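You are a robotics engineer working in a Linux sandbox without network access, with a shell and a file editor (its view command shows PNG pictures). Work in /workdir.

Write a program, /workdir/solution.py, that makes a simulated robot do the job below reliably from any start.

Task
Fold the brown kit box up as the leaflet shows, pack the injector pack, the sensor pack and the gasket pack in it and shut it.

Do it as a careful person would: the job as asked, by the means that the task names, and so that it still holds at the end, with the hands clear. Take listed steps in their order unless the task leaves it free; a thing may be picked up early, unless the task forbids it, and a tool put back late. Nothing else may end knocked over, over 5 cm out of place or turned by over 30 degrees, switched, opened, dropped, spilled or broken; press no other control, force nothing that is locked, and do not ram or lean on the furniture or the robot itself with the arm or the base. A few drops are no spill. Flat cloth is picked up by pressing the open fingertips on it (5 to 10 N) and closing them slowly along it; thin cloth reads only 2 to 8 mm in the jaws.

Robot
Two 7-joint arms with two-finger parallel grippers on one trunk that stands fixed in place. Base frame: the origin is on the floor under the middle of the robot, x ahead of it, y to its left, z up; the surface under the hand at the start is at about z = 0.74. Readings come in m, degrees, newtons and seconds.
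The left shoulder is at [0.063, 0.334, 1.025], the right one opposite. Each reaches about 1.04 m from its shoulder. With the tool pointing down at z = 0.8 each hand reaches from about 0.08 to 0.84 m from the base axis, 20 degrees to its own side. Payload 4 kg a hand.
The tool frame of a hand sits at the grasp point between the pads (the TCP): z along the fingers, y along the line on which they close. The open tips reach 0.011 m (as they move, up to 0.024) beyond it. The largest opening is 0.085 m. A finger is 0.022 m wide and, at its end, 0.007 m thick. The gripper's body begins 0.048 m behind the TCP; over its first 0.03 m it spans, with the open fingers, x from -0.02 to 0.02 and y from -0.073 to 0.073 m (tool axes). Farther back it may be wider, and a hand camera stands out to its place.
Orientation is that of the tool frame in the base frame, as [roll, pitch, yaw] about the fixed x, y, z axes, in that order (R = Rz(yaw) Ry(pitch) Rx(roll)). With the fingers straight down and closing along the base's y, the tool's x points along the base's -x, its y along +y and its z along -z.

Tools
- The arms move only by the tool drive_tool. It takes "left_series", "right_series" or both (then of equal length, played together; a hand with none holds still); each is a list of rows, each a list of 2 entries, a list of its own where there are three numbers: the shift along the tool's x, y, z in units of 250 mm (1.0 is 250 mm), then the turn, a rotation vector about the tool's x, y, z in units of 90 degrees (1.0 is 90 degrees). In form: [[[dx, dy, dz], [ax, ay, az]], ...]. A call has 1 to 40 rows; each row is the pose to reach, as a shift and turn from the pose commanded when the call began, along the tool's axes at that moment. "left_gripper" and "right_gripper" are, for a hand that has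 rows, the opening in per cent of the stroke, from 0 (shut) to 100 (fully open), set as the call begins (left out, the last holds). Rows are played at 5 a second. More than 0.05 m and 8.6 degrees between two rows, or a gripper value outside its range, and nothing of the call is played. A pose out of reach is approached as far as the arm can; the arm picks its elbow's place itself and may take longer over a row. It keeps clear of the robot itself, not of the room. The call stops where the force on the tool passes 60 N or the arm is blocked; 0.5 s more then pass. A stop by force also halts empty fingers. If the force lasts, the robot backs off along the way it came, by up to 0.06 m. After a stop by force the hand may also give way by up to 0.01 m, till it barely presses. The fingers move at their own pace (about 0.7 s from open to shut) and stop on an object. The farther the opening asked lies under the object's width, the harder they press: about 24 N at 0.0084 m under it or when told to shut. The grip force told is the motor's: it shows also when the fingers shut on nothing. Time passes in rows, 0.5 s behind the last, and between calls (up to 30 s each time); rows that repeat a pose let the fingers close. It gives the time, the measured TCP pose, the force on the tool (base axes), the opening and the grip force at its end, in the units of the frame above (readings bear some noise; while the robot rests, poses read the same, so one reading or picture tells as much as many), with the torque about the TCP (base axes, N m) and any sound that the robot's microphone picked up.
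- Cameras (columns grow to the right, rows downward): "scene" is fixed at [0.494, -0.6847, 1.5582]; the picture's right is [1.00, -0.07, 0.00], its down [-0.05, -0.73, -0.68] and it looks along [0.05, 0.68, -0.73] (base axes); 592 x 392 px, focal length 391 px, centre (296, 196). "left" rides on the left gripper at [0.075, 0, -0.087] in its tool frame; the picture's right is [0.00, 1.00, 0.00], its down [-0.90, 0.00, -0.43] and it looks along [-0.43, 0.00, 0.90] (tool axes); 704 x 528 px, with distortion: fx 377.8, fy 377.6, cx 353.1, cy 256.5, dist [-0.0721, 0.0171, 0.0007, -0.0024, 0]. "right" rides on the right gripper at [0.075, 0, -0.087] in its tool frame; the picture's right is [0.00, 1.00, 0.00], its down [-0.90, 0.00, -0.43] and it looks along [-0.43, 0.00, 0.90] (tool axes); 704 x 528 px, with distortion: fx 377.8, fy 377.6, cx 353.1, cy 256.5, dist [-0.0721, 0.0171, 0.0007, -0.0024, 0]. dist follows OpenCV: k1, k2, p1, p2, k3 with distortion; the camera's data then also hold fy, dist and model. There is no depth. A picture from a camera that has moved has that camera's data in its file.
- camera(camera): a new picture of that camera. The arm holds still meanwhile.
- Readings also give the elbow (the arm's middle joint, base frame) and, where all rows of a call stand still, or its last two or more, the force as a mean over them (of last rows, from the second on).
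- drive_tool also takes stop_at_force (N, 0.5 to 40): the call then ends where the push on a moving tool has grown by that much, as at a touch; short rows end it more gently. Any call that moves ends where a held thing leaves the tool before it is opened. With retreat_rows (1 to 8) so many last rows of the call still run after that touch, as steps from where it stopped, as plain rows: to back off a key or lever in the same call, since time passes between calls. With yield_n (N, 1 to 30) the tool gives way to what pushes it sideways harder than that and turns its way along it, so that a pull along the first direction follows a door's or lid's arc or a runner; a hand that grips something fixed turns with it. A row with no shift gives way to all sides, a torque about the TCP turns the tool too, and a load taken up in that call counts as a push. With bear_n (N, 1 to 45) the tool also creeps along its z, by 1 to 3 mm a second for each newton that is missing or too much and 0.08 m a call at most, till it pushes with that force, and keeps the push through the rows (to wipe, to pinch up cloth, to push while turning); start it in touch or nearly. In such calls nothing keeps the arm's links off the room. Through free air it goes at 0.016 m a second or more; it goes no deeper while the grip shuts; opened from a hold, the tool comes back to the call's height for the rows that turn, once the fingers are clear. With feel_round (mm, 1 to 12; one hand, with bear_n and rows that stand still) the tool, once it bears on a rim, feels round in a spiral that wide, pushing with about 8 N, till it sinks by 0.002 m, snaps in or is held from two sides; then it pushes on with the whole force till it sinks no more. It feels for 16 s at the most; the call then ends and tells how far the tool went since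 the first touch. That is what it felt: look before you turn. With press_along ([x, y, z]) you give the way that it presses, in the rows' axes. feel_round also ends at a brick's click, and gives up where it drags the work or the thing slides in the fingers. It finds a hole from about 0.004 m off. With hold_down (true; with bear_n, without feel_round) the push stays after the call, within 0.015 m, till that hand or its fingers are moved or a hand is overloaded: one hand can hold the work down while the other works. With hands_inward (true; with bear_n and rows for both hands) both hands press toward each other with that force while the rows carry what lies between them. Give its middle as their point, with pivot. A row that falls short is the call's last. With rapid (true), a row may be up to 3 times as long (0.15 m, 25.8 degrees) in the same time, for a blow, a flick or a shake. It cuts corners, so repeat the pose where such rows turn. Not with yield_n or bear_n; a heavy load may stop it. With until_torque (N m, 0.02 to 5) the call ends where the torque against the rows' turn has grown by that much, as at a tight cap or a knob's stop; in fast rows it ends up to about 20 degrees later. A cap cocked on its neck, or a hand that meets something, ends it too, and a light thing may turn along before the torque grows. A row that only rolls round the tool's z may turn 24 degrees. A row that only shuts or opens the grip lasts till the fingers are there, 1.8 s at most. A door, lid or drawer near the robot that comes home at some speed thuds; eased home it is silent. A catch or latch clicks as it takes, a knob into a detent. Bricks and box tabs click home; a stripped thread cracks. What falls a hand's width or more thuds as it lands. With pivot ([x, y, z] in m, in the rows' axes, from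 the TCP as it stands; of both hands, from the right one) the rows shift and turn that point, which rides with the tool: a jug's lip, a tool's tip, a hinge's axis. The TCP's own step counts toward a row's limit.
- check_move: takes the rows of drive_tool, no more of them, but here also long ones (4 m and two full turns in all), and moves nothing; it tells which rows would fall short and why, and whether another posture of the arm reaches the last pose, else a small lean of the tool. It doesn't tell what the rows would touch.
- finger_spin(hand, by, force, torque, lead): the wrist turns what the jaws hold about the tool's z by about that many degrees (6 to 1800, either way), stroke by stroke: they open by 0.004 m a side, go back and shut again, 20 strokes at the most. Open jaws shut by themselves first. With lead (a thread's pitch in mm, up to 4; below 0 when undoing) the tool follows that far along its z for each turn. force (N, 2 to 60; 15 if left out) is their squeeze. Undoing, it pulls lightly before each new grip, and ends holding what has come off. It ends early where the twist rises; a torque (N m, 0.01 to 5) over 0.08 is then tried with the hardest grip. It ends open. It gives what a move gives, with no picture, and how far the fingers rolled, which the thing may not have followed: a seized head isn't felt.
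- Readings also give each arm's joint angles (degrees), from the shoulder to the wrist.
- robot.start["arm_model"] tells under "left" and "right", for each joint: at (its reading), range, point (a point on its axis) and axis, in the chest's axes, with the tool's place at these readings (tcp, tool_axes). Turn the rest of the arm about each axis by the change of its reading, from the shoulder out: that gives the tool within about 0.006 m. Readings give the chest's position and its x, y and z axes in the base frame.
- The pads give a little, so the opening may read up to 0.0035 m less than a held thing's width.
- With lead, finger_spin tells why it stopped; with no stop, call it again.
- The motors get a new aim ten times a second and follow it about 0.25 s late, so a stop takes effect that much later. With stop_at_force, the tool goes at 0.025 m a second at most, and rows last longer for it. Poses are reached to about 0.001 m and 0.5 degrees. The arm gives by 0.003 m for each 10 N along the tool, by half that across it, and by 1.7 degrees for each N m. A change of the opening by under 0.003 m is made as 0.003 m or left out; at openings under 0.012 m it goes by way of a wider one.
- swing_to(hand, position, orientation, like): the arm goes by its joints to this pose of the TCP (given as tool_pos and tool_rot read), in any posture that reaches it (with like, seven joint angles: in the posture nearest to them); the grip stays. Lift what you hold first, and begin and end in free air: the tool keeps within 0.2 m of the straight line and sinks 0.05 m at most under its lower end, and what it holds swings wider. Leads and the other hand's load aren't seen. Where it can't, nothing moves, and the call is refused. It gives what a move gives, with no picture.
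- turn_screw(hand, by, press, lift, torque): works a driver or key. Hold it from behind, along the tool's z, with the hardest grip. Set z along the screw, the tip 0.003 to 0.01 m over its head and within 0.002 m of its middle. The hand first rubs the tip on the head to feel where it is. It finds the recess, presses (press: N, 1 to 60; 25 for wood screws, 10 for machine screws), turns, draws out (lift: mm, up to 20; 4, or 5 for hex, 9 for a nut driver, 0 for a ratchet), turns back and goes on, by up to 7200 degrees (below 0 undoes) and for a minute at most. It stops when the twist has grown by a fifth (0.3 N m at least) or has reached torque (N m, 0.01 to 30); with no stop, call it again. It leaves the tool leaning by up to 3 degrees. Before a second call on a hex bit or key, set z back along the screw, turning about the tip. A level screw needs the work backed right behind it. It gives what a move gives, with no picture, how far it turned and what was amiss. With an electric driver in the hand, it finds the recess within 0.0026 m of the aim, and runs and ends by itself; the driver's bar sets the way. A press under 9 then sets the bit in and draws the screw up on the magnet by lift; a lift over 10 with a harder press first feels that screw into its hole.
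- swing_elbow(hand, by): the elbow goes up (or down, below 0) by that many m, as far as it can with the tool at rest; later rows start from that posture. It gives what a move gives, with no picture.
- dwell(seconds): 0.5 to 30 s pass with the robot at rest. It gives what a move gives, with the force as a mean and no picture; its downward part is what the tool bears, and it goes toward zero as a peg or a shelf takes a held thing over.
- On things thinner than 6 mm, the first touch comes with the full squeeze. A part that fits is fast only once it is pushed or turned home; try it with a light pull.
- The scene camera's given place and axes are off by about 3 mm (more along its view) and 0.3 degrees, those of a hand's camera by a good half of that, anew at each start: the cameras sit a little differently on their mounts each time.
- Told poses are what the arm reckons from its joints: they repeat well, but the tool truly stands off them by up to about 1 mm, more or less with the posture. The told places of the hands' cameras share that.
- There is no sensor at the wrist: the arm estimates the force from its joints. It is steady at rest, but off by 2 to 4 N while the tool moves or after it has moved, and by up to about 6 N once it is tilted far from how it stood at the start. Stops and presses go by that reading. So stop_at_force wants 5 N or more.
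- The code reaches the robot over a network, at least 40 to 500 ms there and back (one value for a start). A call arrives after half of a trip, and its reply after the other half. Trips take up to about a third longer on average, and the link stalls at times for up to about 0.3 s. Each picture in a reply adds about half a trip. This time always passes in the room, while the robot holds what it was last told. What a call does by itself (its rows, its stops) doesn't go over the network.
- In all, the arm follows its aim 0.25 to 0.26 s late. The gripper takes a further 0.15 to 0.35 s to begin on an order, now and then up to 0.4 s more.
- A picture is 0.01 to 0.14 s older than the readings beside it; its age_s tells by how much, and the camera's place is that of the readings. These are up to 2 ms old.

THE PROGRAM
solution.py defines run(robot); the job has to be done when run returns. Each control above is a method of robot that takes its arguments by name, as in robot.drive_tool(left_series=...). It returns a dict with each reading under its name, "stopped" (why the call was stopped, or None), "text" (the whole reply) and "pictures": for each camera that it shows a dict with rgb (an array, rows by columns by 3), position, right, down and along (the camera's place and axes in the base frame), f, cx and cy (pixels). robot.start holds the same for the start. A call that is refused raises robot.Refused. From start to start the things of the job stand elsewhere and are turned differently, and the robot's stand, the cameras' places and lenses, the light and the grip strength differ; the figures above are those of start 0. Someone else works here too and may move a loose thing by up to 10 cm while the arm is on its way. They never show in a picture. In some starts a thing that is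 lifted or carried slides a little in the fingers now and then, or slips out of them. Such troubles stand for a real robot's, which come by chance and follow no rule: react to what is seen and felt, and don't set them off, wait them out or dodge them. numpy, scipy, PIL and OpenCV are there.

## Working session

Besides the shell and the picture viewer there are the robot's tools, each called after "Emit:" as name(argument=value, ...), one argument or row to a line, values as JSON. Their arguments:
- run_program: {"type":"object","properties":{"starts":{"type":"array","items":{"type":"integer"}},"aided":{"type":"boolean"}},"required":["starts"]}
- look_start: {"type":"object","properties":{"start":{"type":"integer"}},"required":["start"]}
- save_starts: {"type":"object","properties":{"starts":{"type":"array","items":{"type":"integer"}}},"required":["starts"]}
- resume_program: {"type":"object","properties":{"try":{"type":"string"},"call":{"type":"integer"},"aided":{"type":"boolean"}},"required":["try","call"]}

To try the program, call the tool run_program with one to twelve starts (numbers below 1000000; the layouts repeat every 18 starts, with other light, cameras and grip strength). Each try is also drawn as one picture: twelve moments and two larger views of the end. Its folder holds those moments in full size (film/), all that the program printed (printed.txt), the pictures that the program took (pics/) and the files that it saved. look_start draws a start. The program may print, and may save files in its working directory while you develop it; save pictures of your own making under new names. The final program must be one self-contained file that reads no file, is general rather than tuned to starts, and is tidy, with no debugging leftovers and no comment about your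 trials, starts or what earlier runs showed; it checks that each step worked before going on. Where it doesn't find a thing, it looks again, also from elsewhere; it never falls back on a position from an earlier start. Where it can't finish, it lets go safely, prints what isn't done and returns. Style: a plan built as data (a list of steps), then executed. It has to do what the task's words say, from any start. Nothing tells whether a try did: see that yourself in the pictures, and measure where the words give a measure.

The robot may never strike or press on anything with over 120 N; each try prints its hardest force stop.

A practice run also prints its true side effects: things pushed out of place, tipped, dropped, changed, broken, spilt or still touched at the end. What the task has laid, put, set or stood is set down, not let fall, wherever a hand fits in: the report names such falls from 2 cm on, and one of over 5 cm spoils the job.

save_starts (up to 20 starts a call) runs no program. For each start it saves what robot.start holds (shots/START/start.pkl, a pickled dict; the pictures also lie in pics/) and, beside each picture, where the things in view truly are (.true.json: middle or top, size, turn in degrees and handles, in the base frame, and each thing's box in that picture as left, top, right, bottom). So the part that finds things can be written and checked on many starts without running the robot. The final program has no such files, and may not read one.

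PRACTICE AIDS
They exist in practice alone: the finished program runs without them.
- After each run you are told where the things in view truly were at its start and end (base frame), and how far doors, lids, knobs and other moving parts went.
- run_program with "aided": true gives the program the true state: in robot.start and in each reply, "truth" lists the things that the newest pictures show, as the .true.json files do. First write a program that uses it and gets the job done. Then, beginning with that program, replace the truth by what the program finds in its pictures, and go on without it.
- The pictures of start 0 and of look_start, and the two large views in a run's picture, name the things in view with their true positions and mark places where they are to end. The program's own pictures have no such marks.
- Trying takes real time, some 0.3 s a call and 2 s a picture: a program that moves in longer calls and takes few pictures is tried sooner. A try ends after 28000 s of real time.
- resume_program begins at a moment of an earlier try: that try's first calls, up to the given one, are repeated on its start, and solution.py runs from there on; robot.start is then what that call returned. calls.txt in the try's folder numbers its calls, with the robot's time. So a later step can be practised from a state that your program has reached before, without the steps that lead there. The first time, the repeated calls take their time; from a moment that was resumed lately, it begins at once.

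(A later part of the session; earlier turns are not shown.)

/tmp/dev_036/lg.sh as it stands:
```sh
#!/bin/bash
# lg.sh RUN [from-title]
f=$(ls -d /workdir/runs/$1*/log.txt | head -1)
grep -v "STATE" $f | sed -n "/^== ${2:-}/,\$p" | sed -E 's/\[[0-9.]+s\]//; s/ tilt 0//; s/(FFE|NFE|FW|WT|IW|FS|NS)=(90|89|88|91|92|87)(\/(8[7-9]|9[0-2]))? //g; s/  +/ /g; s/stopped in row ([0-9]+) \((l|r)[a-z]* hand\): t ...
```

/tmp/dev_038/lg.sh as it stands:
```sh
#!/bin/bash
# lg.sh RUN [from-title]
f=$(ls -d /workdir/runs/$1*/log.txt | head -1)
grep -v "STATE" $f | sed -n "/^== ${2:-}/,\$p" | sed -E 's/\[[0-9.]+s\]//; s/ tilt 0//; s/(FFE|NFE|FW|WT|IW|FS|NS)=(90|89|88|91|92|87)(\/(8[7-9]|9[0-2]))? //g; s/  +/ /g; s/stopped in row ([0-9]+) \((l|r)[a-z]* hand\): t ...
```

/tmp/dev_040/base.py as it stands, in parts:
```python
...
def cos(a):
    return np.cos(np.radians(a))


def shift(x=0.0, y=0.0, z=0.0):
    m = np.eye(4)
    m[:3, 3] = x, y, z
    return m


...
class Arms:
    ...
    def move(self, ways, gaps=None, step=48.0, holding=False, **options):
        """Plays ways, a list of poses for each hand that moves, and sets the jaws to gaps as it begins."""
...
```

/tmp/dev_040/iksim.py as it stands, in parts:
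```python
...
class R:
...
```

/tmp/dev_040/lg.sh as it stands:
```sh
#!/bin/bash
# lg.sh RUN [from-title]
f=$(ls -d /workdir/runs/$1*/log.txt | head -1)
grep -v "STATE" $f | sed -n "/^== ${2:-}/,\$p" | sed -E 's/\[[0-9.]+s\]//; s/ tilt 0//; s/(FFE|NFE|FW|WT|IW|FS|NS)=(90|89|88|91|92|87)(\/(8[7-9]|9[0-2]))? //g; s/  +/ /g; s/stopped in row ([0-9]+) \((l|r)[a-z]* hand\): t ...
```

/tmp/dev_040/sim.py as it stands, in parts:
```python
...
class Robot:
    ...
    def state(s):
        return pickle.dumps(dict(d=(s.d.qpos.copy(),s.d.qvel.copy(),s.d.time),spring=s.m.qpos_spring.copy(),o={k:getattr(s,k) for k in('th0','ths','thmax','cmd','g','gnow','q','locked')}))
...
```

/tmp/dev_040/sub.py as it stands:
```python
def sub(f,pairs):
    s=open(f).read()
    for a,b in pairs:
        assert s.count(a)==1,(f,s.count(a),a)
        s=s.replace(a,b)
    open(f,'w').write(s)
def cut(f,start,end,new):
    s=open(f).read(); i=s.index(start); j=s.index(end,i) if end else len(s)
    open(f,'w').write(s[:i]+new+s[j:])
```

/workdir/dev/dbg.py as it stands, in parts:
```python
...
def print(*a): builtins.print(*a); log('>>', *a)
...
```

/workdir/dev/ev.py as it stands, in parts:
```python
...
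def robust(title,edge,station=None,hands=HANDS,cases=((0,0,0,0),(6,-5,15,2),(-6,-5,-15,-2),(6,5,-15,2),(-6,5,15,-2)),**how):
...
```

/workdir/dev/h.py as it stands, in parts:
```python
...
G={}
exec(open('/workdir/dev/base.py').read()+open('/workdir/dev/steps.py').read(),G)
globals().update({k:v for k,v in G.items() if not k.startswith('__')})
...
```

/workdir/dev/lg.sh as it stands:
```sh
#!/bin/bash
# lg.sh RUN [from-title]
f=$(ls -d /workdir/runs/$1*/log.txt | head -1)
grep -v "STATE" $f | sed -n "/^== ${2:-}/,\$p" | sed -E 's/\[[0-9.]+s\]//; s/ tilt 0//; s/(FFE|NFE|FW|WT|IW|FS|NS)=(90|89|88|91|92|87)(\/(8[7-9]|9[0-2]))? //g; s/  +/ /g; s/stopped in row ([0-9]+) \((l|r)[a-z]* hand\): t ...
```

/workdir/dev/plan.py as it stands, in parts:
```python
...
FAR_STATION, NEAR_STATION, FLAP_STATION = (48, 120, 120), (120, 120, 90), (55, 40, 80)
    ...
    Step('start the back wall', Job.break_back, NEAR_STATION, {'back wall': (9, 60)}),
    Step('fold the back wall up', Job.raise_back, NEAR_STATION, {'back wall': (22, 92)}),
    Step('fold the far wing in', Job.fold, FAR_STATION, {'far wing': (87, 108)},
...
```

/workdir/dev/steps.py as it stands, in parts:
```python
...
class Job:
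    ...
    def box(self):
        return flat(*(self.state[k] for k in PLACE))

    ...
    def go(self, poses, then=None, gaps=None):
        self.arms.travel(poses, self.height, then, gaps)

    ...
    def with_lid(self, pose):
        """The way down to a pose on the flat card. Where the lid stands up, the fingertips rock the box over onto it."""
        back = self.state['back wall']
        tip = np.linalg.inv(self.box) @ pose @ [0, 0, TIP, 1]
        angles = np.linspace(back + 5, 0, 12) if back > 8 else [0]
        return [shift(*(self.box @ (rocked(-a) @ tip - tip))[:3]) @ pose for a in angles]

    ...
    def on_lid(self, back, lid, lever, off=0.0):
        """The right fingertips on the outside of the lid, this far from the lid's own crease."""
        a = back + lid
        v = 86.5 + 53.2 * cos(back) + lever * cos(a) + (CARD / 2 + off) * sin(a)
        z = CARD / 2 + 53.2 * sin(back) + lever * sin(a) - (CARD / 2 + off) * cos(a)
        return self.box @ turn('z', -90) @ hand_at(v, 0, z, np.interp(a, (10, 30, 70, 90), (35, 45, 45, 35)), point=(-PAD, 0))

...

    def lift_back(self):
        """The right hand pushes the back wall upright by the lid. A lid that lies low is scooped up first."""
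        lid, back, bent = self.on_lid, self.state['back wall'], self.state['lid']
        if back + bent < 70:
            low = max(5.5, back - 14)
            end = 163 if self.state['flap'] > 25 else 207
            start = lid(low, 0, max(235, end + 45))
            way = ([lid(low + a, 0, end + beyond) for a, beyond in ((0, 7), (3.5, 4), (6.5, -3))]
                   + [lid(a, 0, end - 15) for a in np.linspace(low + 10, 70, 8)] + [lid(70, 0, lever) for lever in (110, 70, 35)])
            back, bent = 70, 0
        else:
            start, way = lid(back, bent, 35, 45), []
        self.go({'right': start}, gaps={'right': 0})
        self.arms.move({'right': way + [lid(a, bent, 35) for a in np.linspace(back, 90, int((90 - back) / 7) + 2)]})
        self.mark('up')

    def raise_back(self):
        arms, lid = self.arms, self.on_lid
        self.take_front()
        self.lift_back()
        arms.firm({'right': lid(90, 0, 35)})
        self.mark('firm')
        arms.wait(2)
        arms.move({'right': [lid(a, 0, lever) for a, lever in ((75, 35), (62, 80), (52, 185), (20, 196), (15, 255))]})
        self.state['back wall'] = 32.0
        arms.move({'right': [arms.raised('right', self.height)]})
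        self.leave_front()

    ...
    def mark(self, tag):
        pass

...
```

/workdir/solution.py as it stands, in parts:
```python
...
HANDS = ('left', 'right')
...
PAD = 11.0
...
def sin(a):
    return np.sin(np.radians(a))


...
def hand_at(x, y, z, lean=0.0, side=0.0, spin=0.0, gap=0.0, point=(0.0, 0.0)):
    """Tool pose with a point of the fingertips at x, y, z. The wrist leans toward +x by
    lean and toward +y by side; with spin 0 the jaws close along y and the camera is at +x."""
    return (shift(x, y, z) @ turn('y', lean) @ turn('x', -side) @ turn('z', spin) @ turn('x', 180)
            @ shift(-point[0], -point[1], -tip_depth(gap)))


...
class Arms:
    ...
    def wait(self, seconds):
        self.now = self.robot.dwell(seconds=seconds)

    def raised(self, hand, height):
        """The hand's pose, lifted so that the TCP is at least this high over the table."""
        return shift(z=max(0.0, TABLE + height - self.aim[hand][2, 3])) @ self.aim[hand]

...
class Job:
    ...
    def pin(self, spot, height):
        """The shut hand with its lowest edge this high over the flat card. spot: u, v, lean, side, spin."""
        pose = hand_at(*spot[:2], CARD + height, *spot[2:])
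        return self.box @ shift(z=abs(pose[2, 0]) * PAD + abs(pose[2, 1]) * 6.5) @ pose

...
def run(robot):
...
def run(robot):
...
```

```bash
cd /workdir; cat dev/ev.py; cat /tmp/k1.py; cat dev/fake.py; cat dev/iksim.py | head -110
```

```text
exec(open('/workdir/dev/iksim.py').read())
import warnings; warnings.simplefilter('ignore')
inspect.stack=lambda c=0,_f=sys._getframe: [type('F',(),{'function':f.f_code.co_name}) for f in iter((lambda box=[_f(1)]: (box.append(box[-1].f_back if box[-1] else None), box[-2])[1]),None)]
Arms.view=lambda s,h:None
AFTER={'fold the far side up':{'far side':90,'far front ear':-22,'far back ear':-22},'fold the far wing in':{'far wing':96},
 'fold the near side up':{'near side':91,'near front ear':-35,'near back ear':-35},'fold the near wing in':{'near wing':97},
 'turn two ears in':{'near front ear':88,'far back ear':88},'turn the other ears in':{'far front ear':88,'near back ear':88},
 'fold the tuck flap in':{'flap':60},'fold the front wall up':{'front wall':50,'wall top':56,'inner wall':23},
 'roll the inner wall in':{'front wall':90,'wall top':90,'inner wall':90},'start the back wall':{'back wall':13},'fold the back wall up':{'back wall':33}}
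_C={}
def viewposes(x,y): return {h:within_reach(h,flat(x,y,0)@hand_at(20,125*SIDE[h],280)) for h in HANDS}
def trial(title,edge,sw=0,station=None,yaw=0,act=None,**how):
    st=[s for s in PLAN if s.title==title][0]; k=PLAN.index(st)
    station=station or next(s.station for s in PLAN[k::-1] if s.station)
    x,y=edge+station[0],np.interp(edge,(300,450),station[1:]); V=viewposes(x,y)
    key=(x,y,sw)
    if key not in _C: _C[key]={h:solve(h,V[h],sw) for h in HANDS}
    r=R(_C[key]); j=Job(r); j.edge=edge; j.state.update(x=x,y=y,yaw=yaw)
    for s in PLAN[:k]: j.state.update(AFTER.get(s.title,{}))
    (act or st.action)(j,**{**st.how,**how}); j.take_views(V)
    return r
def summary(r,hands=HANDS):
    out=''
    for h in hands:
        T=np.array(r.trace[h]); bad=T[:,5].min()<12 or abs(T[:,6]).max()>165 or T[:,3].max()>142 or T[:,7].max()>1 or T[:,8].max()>25
        out+=f' {h[0]}{"*" if bad else " "}j6>{T[:,5].min():4.0f} j7[{T[:,6].min():4.0f},{T[:,6].max():4.0f}] j4<{T[:,3].max():3.0f} j2<{abs(T[:,1]).max():3.0f} dq{T[:,8].max():3.0f} sw{swivel(h,r.q[h]):4.0f}|'
    return out
if __name__=='__main__':
  for s in PLAN:
    if (s.title in AFTER or 'shut' in s.title) and (len(sys.argv)<2 or any(a in s.title for a in sys.argv[1:])):
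        print(s.title)
        for edge in (300,350,400,450): print('  ',edge,summary(trial(s.title,edge)))
def smin(h,q):
    p1,R1,P,A=ARM[h].fk(q); return np.linalg.svd(np.vstack([np.cross(A,p1-P).T/400,A.T]),compute_uv=False)[-1]
def robust(title,edge,station=None,hands=HANDS,cases=((0,0,0,0),(6,-5,15,2),(-6,-5,-15,-2),(6,5,-15,2),(-6,5,15,-2)),**how):
    st=[s for s in PLAN if s.title==title][0]; station=station or next(s.station for s in PLAN[PLAN.index(st)::-1] if s.station)
    rs=[trial(title,edge,sw,(station[0]+dx,station[1]+dy,station[2]+dy),yaw,**how) for sw,dx,dy,yaw in cases]; out=''
    for h in hands:
        T=np.vstack([r.trace[h] for r in rs]); sm=min(smin(h,q[:7]) for q in T if q[3]>60 or q is T[0] or 0) if (T[:,3]>60).any() else 0; flips=sum(r.q[h][5]<0 or abs(r.q[h][4])>90 for r in rs)
        D=[np.linalg.norm(arm_span(h,p)) for r in rs for p in r.poses[h]]
        out+=f' {h[0]} d[{min(D):.0f},{max(D):.0f}] s{sm*100:3.0f} j6>{T[:,5].min():3.0f} j7 {abs(T[:,6]).max():3.0f} dq{T[:,8].max():3.0f}'+(f' FLIP{flips}' if flips else '')+(f' ERR{T[:,7].max():.0f}' if T[:,7].max()>1.5 else '')+'|'
    return out
__name__='x'
exec(open('/workdir/dev/ev.py').read())
for edge in (300,350,450):
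  for sides in ((15,15),(15,28),(22,30),(28,34)):
    R.gaps=[]; print(edge,sides,robust('start the back wall',edge,sides=sides),'%.0f'%min(R.gaps)[0],min(R.gaps)[1])
for edge in (300,350,450):
    for st in (NEAR_STATION,FRONT_STATION,PACK_STATION):
        R.gaps=[]; print(edge,st,robust('fold the back wall up',edge,st),'%.0f'%min(R.gaps)[0],min(R.gaps)[1])
"""Dry run with the IK model."""
__name__='x'
exec(open('/workdir/dev/ev.py').read())
EDGES=json.load(open('/workdir/dev/edges.json'))
class V:
    axes=np.eye(3)
    def bare(s,x,y,r): return all(np.linalg.norm(f[:2,3]-(x,y))>r+40 for f in W['packs'].values())
Arms.view=lambda s,h:V()
W={}
def find_edge(v): return W['edge']
def find_box(v,e,st,scanned=(),refined=()): return dict(st,fit=1,z=0)
def find_pack(v,e,p): return W['packs'][[n for n in PACKS if PACKS[n] is p][0]]
def _search(s): s.state.update(W['box']); return True
Job.search=_search; np.linalg.lstsq=lambda *a,**k:(np.zeros(8),[0])
_bear=Job.bear
def bear(s,name,way,pose,room):
    _bear(s,name,way,pose,room); W['packs'][name]=flat(pose[0,3],pose[1,3],0); W['log'].append(f'{name[:3]}>{pose[:2,3]}')
Job.bear=bear
_co=Job.carry_out
def co(s,step):
    R.gaps=[]; r=s.arms.robot; r.trace={h:[] for h in HANDS}; r.poses={h:[] for h in HANDS}; _co(s,step); s.state.update(AFTER.get(step.title,{}))
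    if R.gaps and min(R.gaps)[0]<float(os.environ.get('CL',20)): print(f'\n    {step.title}: clear {min(R.gaps)[0]:.0f}',*min(R.gaps)[1:],end='')
    for h in HANDS:
        T=np.array(r.trace[h])
        if len(T):
            D=[np.linalg.norm(arm_span(h,p)) for p in r.poses[h]]
            if T[:,5].min()<0 or T[:,7].max()>1.5 or T[:,8].max()>35 or abs(T[:,6]).max()>172 or max(D)>728 or min(D)<252:
                print(f'    {step.title} {h}: j6>{T[:,5].min():.0f} j7 {abs(T[:,6]).max():.0f} err {T[:,7].max():.0f} dq {T[:,8].max():.0f} at',T[T[:,8].argmax(),:7],f'd[{min(D):.0f},{max(D):.0f}]')
Job.carry_out=co
for n in map(int,sys.argv[1:] or range(18)):
    T={}
    for f in glob.glob(f'/workdir/shots/{n}/pics/*.true.json'):
        d=json.load(open(f)); T.update({t['name']:t for t in (d if isinstance(d,list) else d['things'])})
    c=T['brown kit box']; W.update(log=[],edge=round(EDGES[str(n)]/50)*50+3,box=dict(x=c['centre'][0]*1000,y=c['centre'][1]*1000,yaw=c['yaw']%360-180),packs={k:flat(T[k]['centre'][0]*1000,T[k]['centre'][1]*1000,T[k]['yaw']) for k in PACKS})
    st=pickle.load(open(f'/workdir/shots/{n}/start.pkl','rb'))
    r=R({h:st[h+'_joint angles'] for h in HANDS}); print('---',n,'edge',W['edge'],end=' '); run(r); print(f'   t={r.t:.0f} calls={r.calls}',*W['log'])
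"""Fake robot with a model of the arm's differential IK."""
import sys,inspect,pickle,json,glob,re
import os
exec(''.join(open(os.environ.get('DEV','/workdir/dev')+f'/{n}.py').read() for n in ('base','vision','steps','plan')))
exec(open('/workdir/dev/kin.py').read())
np.set_printoptions(precision=0,suppress=True,linewidth=200)
START=pickle.load(open('/workdir/shots/0/start.pkl','rb')); ARM={h:Arm(START,h) for h in HANDS}
PAR=dict(w=np.ones(7),lam=1e-3,scale=1000,sub=2)
def fkpose(h,q):
    p,R,_,_=ARM[h].fk(q); m=np.eye(4); m[:3,:3]=R; m[:3,3]=p; return m
def dik(h,q,pose):
    a=ARM[h]; q=np.array(q,float); Wi=1/np.asarray(PAR['w'],float)
    for k in range(40):
        p1,R1,P,A=a.fk(q); s=PAR['scale']
        e=np.r_[(pose[:3,3]-p1)/s,Rot.from_matrix(pose[:3,:3]@R1.T).as_rotvec()]
        if np.abs(e[:3]).max()*s<0.3 and abs(e[3:]).max()<2e-3: break
        J=np.vstack([np.cross(A,p1-P).T/s,A.T]); w=Wi.copy()
        for _ in range(3):
            dq=(w[:,None]*J.T)@np.linalg.solve((J*w)@J.T+PAR['lam']**2*np.eye(6),e)
            hit=((q<=a.rng[:,0]+.01)&(dq<0))|((q>=a.rng[:,1]-.01)&(dq>0))
            if not hit.any(): break
            w[hit]=0
        dq*=min(1,0.15/np.abs(dq).max())
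        q=np.clip(q+np.degrees(dq),a.rng[:,0],a.rng[:,1])
    return q,np.linalg.norm(e[:3])*s+np.linalg.norm(e[3:])*300
def swivel(h,q):
    p,R,P,A=ARM[h].fk(q); S=SHOULDER*[1,SIDE[h],1]; Wr=p-R[:,2]*WRIST; d=(Wr-S)/np.linalg.norm(Wr-S)
    up=np.array([0,0,1.])-d*d[2]; up/=np.linalg.norm(up); out=np.cross(up,d)*SIDE[h]; e=P[3]-S
    return np.degrees(np.arctan2(e@out,e@up))
def with_swivel(h,q,target):
    pose=fkpose(h,q); q=np.array(q,float)
    for _ in range(200):
        s0=swivel(h,q)
        if abs(s0-target)<.5: break
        p1,R1,P,A=ARM[h].fk(q); J=np.vstack([np.cross(A,p1-P).T/1000,A.T]); n=np.linalg.svd(J)[2][-1]
        d=swivel(h,q+n)-s0; q,_=dik(h,q+n*np.clip((target-s0)/d,-4,4),pose)
    return q
def solve(h,pose,sw=0,q=(0,30,0,85,0,70,0)):
    q=np.array(q,float)
    for p in fill(fkpose(h,q),[pose],25): q,e=dik(h,q,p)
    return with_swivel(h,q,sw)
def nearest(h,m):
    q=solve(h,m,-24); best=None
    for sw in range(-24,25,4):
        q=with_swivel(h,q,sw); d=np.linalg.norm(q-POSTURE)
        if best is None or d<best[0]: best=(d,q)
    return best[1]
def balls(h,q,gap):
    p,Rm,P,A=ARM[h].fk(q); B=[]
    def line(a,b,r,tag,n): B.extend((*x,r,tag) for x in np.linspace(a,b,n))
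    T=lambda *v:p+Rm@np.array(v,float)
    for s in (1,-1): line(T(0,s*(gap/2+3),10),T(0,s*(22+gap*.46),-52),12,0,5)
    line(T(0,0,-95),T(0,0,-150),40,1,3); line(T(0,0,-170),T(0,0,-WRIST),45,2,5); line(T(75,-12,-102),T(75,12,-102),22,3,2)
    line(T(0,0,-WRIST),P[3],46,4,10)
    return np.array(B)
def clearance(q,g):
    a,b=balls('left',q['left'],g['left']),balls('right',q['right'],g['right'])
    D=np.linalg.norm(a[:,None,:3]-b[None,:,:3],axis=2)-a[:,None,3]-b[None,:,3]; i,j=np.unravel_index(D.argmin(),D.shape)
    N=['finger','body','wrist','camera','forearm']
    return D.min(),N[int(a[i,4])]+'/'+N[int(b[j,4])]
class R:
    gaps=[]
    class Refused(Exception): pass
    def __init__(s,q,gaps=None):
        s.q={h:np.array(q[h],float) for h in HANDS}; s.P={h:fkpose(h,s.q[h]) for h in HANDS}; s.g={h:85. for h in HANDS}
        s.t=0; s.calls=0; s.trace={h:[] for h in HANDS}; s.ends=[]; s.poses={h:[] for h in HANDS}; s.start=s.reply()
    def reply(s):
        r=dict(stopped=None,text='',time=s.t); s.calls+=1; s.t+=.4
        names=[f.function for f in inspect.stack(0)[:9]]
        for h in HANDS:
            r[h+'_tool_pos']=s.P[h][:3,3]/1000; r[h+'_tool_rot']=Rotation.from_matrix(s.P[h][:3,:3]).as_euler('xyz',degrees=True)
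            g=s.g[h]
            if g==0: g=3 if 'turn_ears' in names else 9 if ('take_front' in names or 'roll_front' in names) else 0
            elif 'pick' in names or 'pack' in names or 'set_aside' in names: g=g+5
            r[h+'_finger_gap']=g/1000; r[h+'_joint angles']=list(s.q[h]); r[h+'_elbow']=ARM[h].fk(s.q[h])[2][3]/1000
        s.ends.append({h:s.q[h].copy() for h in HANDS})
        return r
    def drive_tool(s,**k):
        n=0; Q={h:[s.q[h]] for h in HANDS}
        for h in HANDS:
            if h+'_gripper' in k: s.g[h]=k[h+'_gripper']*.85; assert 0<=k[h+'_gripper']<=100
            rows=k.get(h+'_series')
            if rows:
                assert len(rows)<=40; last=p0=s.P[h]; n=len(rows)
                for d,a in rows:
                    m=shift(*np.multiply(d,250)); m[:3,:3]=Rotation.from_rotvec(np.multiply(a,np.pi/2)).as_matrix(); p=p0@m
                    dd,aa=apart(last,p); assert dd<=50 and aa<=8.6,(dd,aa); q0=s.q[h]
                    for i in range(PAR['sub']): s.q[h],e=dik(h,s.q[h],between(last,p,(i+1)/PAR['sub']))
                    s.trace[h].append((*s.q[h],e,abs(s.q[h]-q0).max(),s.calls)); last=p; s.poses[h].append(p); Q[h].append(s.q[h])
                s.P[h]=last
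        s.t+=n*.2+.5
        R.gaps+=[(*clearance({h:Q[h][min(i,len(Q[h])-1)] for h in HANDS},s.g),[f.function for f in inspect.stack(0)[2:5] if f.function not in('move','go','travel','tried')][:1],i,n) for i in range(1,n+1)]
        return s.reply()
    def swing_to(s,hand,position,orientation,like):
        m=shift(*np.multiply(position,1000)); m[:3,:3]=Rotation.from_euler('xyz',orientation,degrees=True).as_matrix(); s.P[hand]=m; s.q[hand]=nearest(hand,m); s.t+=3; return s.reply()
    def swing_elbow(s,hand,by):
        s.q[hand]=with_swivel(hand,s.q[hand],0); s.t+=2; return s.reply()
    def dwell(s,seconds): s.t+=seconds; return s.reply()
def joints(run):
    J={}
    for l in open(glob.glob(f'/workdir/runs/{run}*/joints.txt')[0]):
        if l[0]!='=':
            v=list(map(int,re.findall(r'-?\d+',l))); J[v[0]]={'left':np.array(v[1:8],float),'right':np.array(v[8:15],float),'kind':l.split()[1]}
    return J
```

```bash
cd /workdir; cp -r dev /tmp/dev_043; cat > /tmp/e1.py <<'EOF'
exec(open('/workdir/dev/sub.py').read())
S='/workdir/dev/steps.py'
sub(S,[("np.interp(a, (10, 30, 70, 90), (35, 45, 45, 35))","np.interp(a, (10, 30, 45, 70, 90), (35, 48, 60, 45, 35))"),
("""        back = self.state['back wall']
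        tip = np.linalg.inv""","""        back = self.state['back wall'] + self.state['lid']
        tip = np.linalg.inv""")])
cut(S,"    def lift_back(self):","    def raise_back(self):",'''    def lift_back(self):
        """The right hand pushes the back wall upright by the lid. A lid that lies low is scooped up first, and the
        fingers slide in toward the back wall as soon as there is room, so that the lid's own crease does not give."""
        lid, back, bent = self.on_lid, self.state['back wall'], self.state['lid']
        end = 163 if self.state['flap'] > 25 else 207
        if back + bent < 55:
            low = np.clip(back - 14, 5.5, 35)
            way = ([lid(low + a, 0, lever) for a, lever in ((0, max(235, end + 45)), (0, end + 7), (3.5, end + 4), (6.5, end - 3))]
                   + [lid(a, 0, end - 15) for a in np.linspace(low + 10, 45, 5)]
                   + [lid(a, 0, lever) for a, lever in ((47, 140), (50, 105), (55, 70))])
            back, bent = 62, 0
        else:
            way = [shift(*self.box[:3, 1] * -max(45, 25 + end * cos(back + bent))) @ lid(back, bent, 35)]
        self.go({'right': way[0]}, gaps={'right': 0})
        self.arms.move({'right': way[:-3]}); self.mark('45')
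        self.arms.move({'right': way[-3:]}); self.mark('55'); way = []
        self.arms.move({'right': way + [lid(a, bent, 35) for a in np.linspace(back, 90, int((90 - back) / 7) + 2)]})
        self.mark('up')

''')
sub('/workdir/dev/plan.py',[("Job.raise_back, NEAR_STATION, {'back wall': (22, 92)})","Job.raise_back, NEAR_STATION, {'back wall': (22, 92)}, moves=('lid',))")])
EOF
python3 /tmp/e1.py; cat > /tmp/k2.py <<'EOF'
__name__='x'
exec(open('/workdir/dev/ev.py').read())
for edge in (300,350,400,450):
    for t in ('fold the back wall up','shut the lid'):
        R.gaps=[]; print(edge,t,robust(t,edge),'%.0f'%min(R.gaps)[0],min(R.gaps)[1])
EOF
python3 /tmp/k2.py; python3 dev/mk.py "resume=042_start21:start the back wall"
```

```text
300 fold the back wall up  l d[376,512] s 31 j6> 29 j7  37 dq  7| r d[337,608] s 18 j6> 31 j7  58 dq 20| 104 finger/finger
300 shut the lid  l d[354,532] s 20 j6> 16 j7  71 dq  8| r d[348,588] s 19 j6> 29 j7  68 dq 10| 104 finger/finger
350 fold the back wall up  l d[425,552] s 35 j6> 34 j7  31 dq  6| r d[387,635] s 23 j6> 37 j7  63 dq 17| 104 finger/finger
350 shut the lid  l d[403,572] s 24 j6> 23 j7  73 dq  6| r d[399,618] s 23 j6> 35 j7  70 dq  8| 104 finger/finger
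400 fold the back wall up  l d[475,594] s 32 j6> 40 j7  28 dq  6| r d[437,665] s 26 j6> 42 j7  67 dq 15| 104 finger/finger
400 shut the lid  l d[453,615] s 27 j6> 29 j7  76 dq  6| r d[449,650] s 26 j6> 40 j7  72 dq  6| 104 finger/finger
450 fold the back wall up  l d[526,637] s 28 j6> 46 j7  25 dq  6| r d[487,698] s 28 j6> 48 j7  71 dq 13| 104 finger/finger
450 shut the lid  l d[502,658] s 28 j6> 35 j7  80 dq  6| r d[499,685] s 27 j6> 46 j7  75 dq  6| 104 finger/finger
resume 042_start21 call 135
1225 lines
```

Emit:
resume_program(
  try="042_start21",
  call=135,
  aided=true,
)

```text
start 21: the program ran to its end; ended at 615 s after 147 calls; force stops 0; side effects: none; picture: runs/044_start21/film.png
truly, at the start (base frame, m): brown kit box middle [0.572, 0.078, 0.741], turned 178.0 degrees; injector pack middle [0.804, 0.256, 0.753], turned 174.0 degrees; brown kit box inside top [0.572, 0.077, 0.743], turned 178.0 degrees; sensor pack middle [0.506, 0.35, 0.753], turned 143.0 degrees; gasket pack middle [0.504, -0.47, 0.75], turned 150.0 degrees; brown kit box right front ear middle [0.448, 0.195, 0.741], turned to -0.0 degrees (shut 90.0, open 0.0); brown kit box lid flap middle [0.562, -0.246, 0.741], turned to 0.0 degrees (shut 90.0, open 0.0); brown kit box right lid wing middle [0.447, -0.142, 0.741], turned to 0.0 degrees (shut 90.0, open 0.0); brown kit box wall top middle [0.577, 0.221, 0.741], turned to -0.0 degrees (shut 90.0, open 0.0); brown kit box lid middle [0.565, -0.143, 0.741], turned to 0.0 degrees (shut 90.0, open 0.0); brown kit box inner wall middle [0.578, 0.251, 0.741], turned to -0.0 degrees (shut 90.0, open 0.0); brown kit box front wall middle [0.576, 0.192, 0.741], turned to -0.0 degrees (shut 90.0, open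 0.0); brown kit box right side middle [0.444, 0.083, 0.741], turned to 0.0 degrees (shut 90.0, open 0.0); brown kit box back wall middle [0.568, -0.035, 0.741], turned to -0.0 degrees (shut 90.0, open 0.0); brown kit box right back ear middle [0.441, -0.03, 0.741], turned to 0.0 degrees (shut 90.0, open 0.0); brown kit box left lid wing middle [0.682, -0.15, 0.741], turned to 0.0 degrees (shut 90.0, open 0.0)
truly, at the end (base frame, m): brown kit box middle [0.532, 0.055, 0.741], turned 179.0 degrees; brown kit box wall top middle [0.533, 0.139, 0.795], turned to 85.9 degrees (shut 90.0, open 0.0); brown kit box back wall middle [0.531, -0.033, 0.768], turned to 87.7 degrees (shut 90.0, open 0.0); brown kit box left back ear middle [0.603, -0.03, 0.768], turned to 89.5 degrees (shut 90.0, open 0.0); brown kit box lid flap middle [0.533, 0.13, 0.77], turned to 86.8 degrees (shut 90.0, open 0.0); brown kit box front wall middle [0.534, 0.142, 0.768], turned to 89.5 degrees (shut 90.0, open 0.0); brown kit box inner wall middle [0.533, 0.135, 0.769], turned to 93.3 degrees (shut 90.0, open 0.0); brown kit box lid middle [0.532, 0.048, 0.793], turned to 93.0 degrees (shut 90.0, open 0.0); brown kit box left front ear middle [0.606, 0.137, 0.768], turned to 89.6 degrees (shut 90.0, open 0.0); brown kit box left lid wing middle [0.628, 0.05, 0.773], turned to 93.4 degrees (shut 90.0, open 0.0); brown kit box left side middle [0.634, 0.053, 0.768], turned to 89.8 degrees (shut 90.0, open 0.0); brown kit box right lid wing middle [0.437, 0.053, 0.773], turned to 94.7 degrees (shut 90.0, open 0.0); brown kit box right side middle [0.43, 0.057, 0.768], turned to 89.4 degrees (shut 90.0, open 0.0); kit box leaflet middle [0.941, -0.068, 0.873], turned -81.0 degrees
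truly, parts that move: brown kit box right front ear turns from 90 (shut) to 0 (open) degrees: -0 at the start, -0 to 89.6 on the way, 89.6 at the end; brown kit box lid flap turns from 90 (shut) to 0 (open) degrees: 0 at the start, 0 to 109.1 on the way, 86.8 at the end; brown kit box right lid wing turns from 90 (shut) to 0 (open) degrees: 0 at the start, 0 to 166.9 on the way, 94.7 at the end; brown kit box wall top turns from 90 (shut) to 0 (open) degrees: -0 at the start, -0 to 89.3 on the way, 85.9 at the end; brown kit box lid turns from 90 (shut) to 0 (open) degrees: 0 at the start, -1.3 to 93 on the way, 93 at the end; brown kit box inner wall turns from 90 (shut) to 0 (open) degrees: -0 at the start, -0 to 94.2 on the way, 93.3 at the end; brown kit box front wall turns from 90 (shut) to 0 (open) degrees: -0 at the start, -0 to 90 on the way, 89.5 at the end; brown kit box right side turns from 90 (shut) to 0 (open) degrees: 0 at the start, 0 to 89.4 on the way, 89.4 at the end
The box is folded, packed and shut.
```

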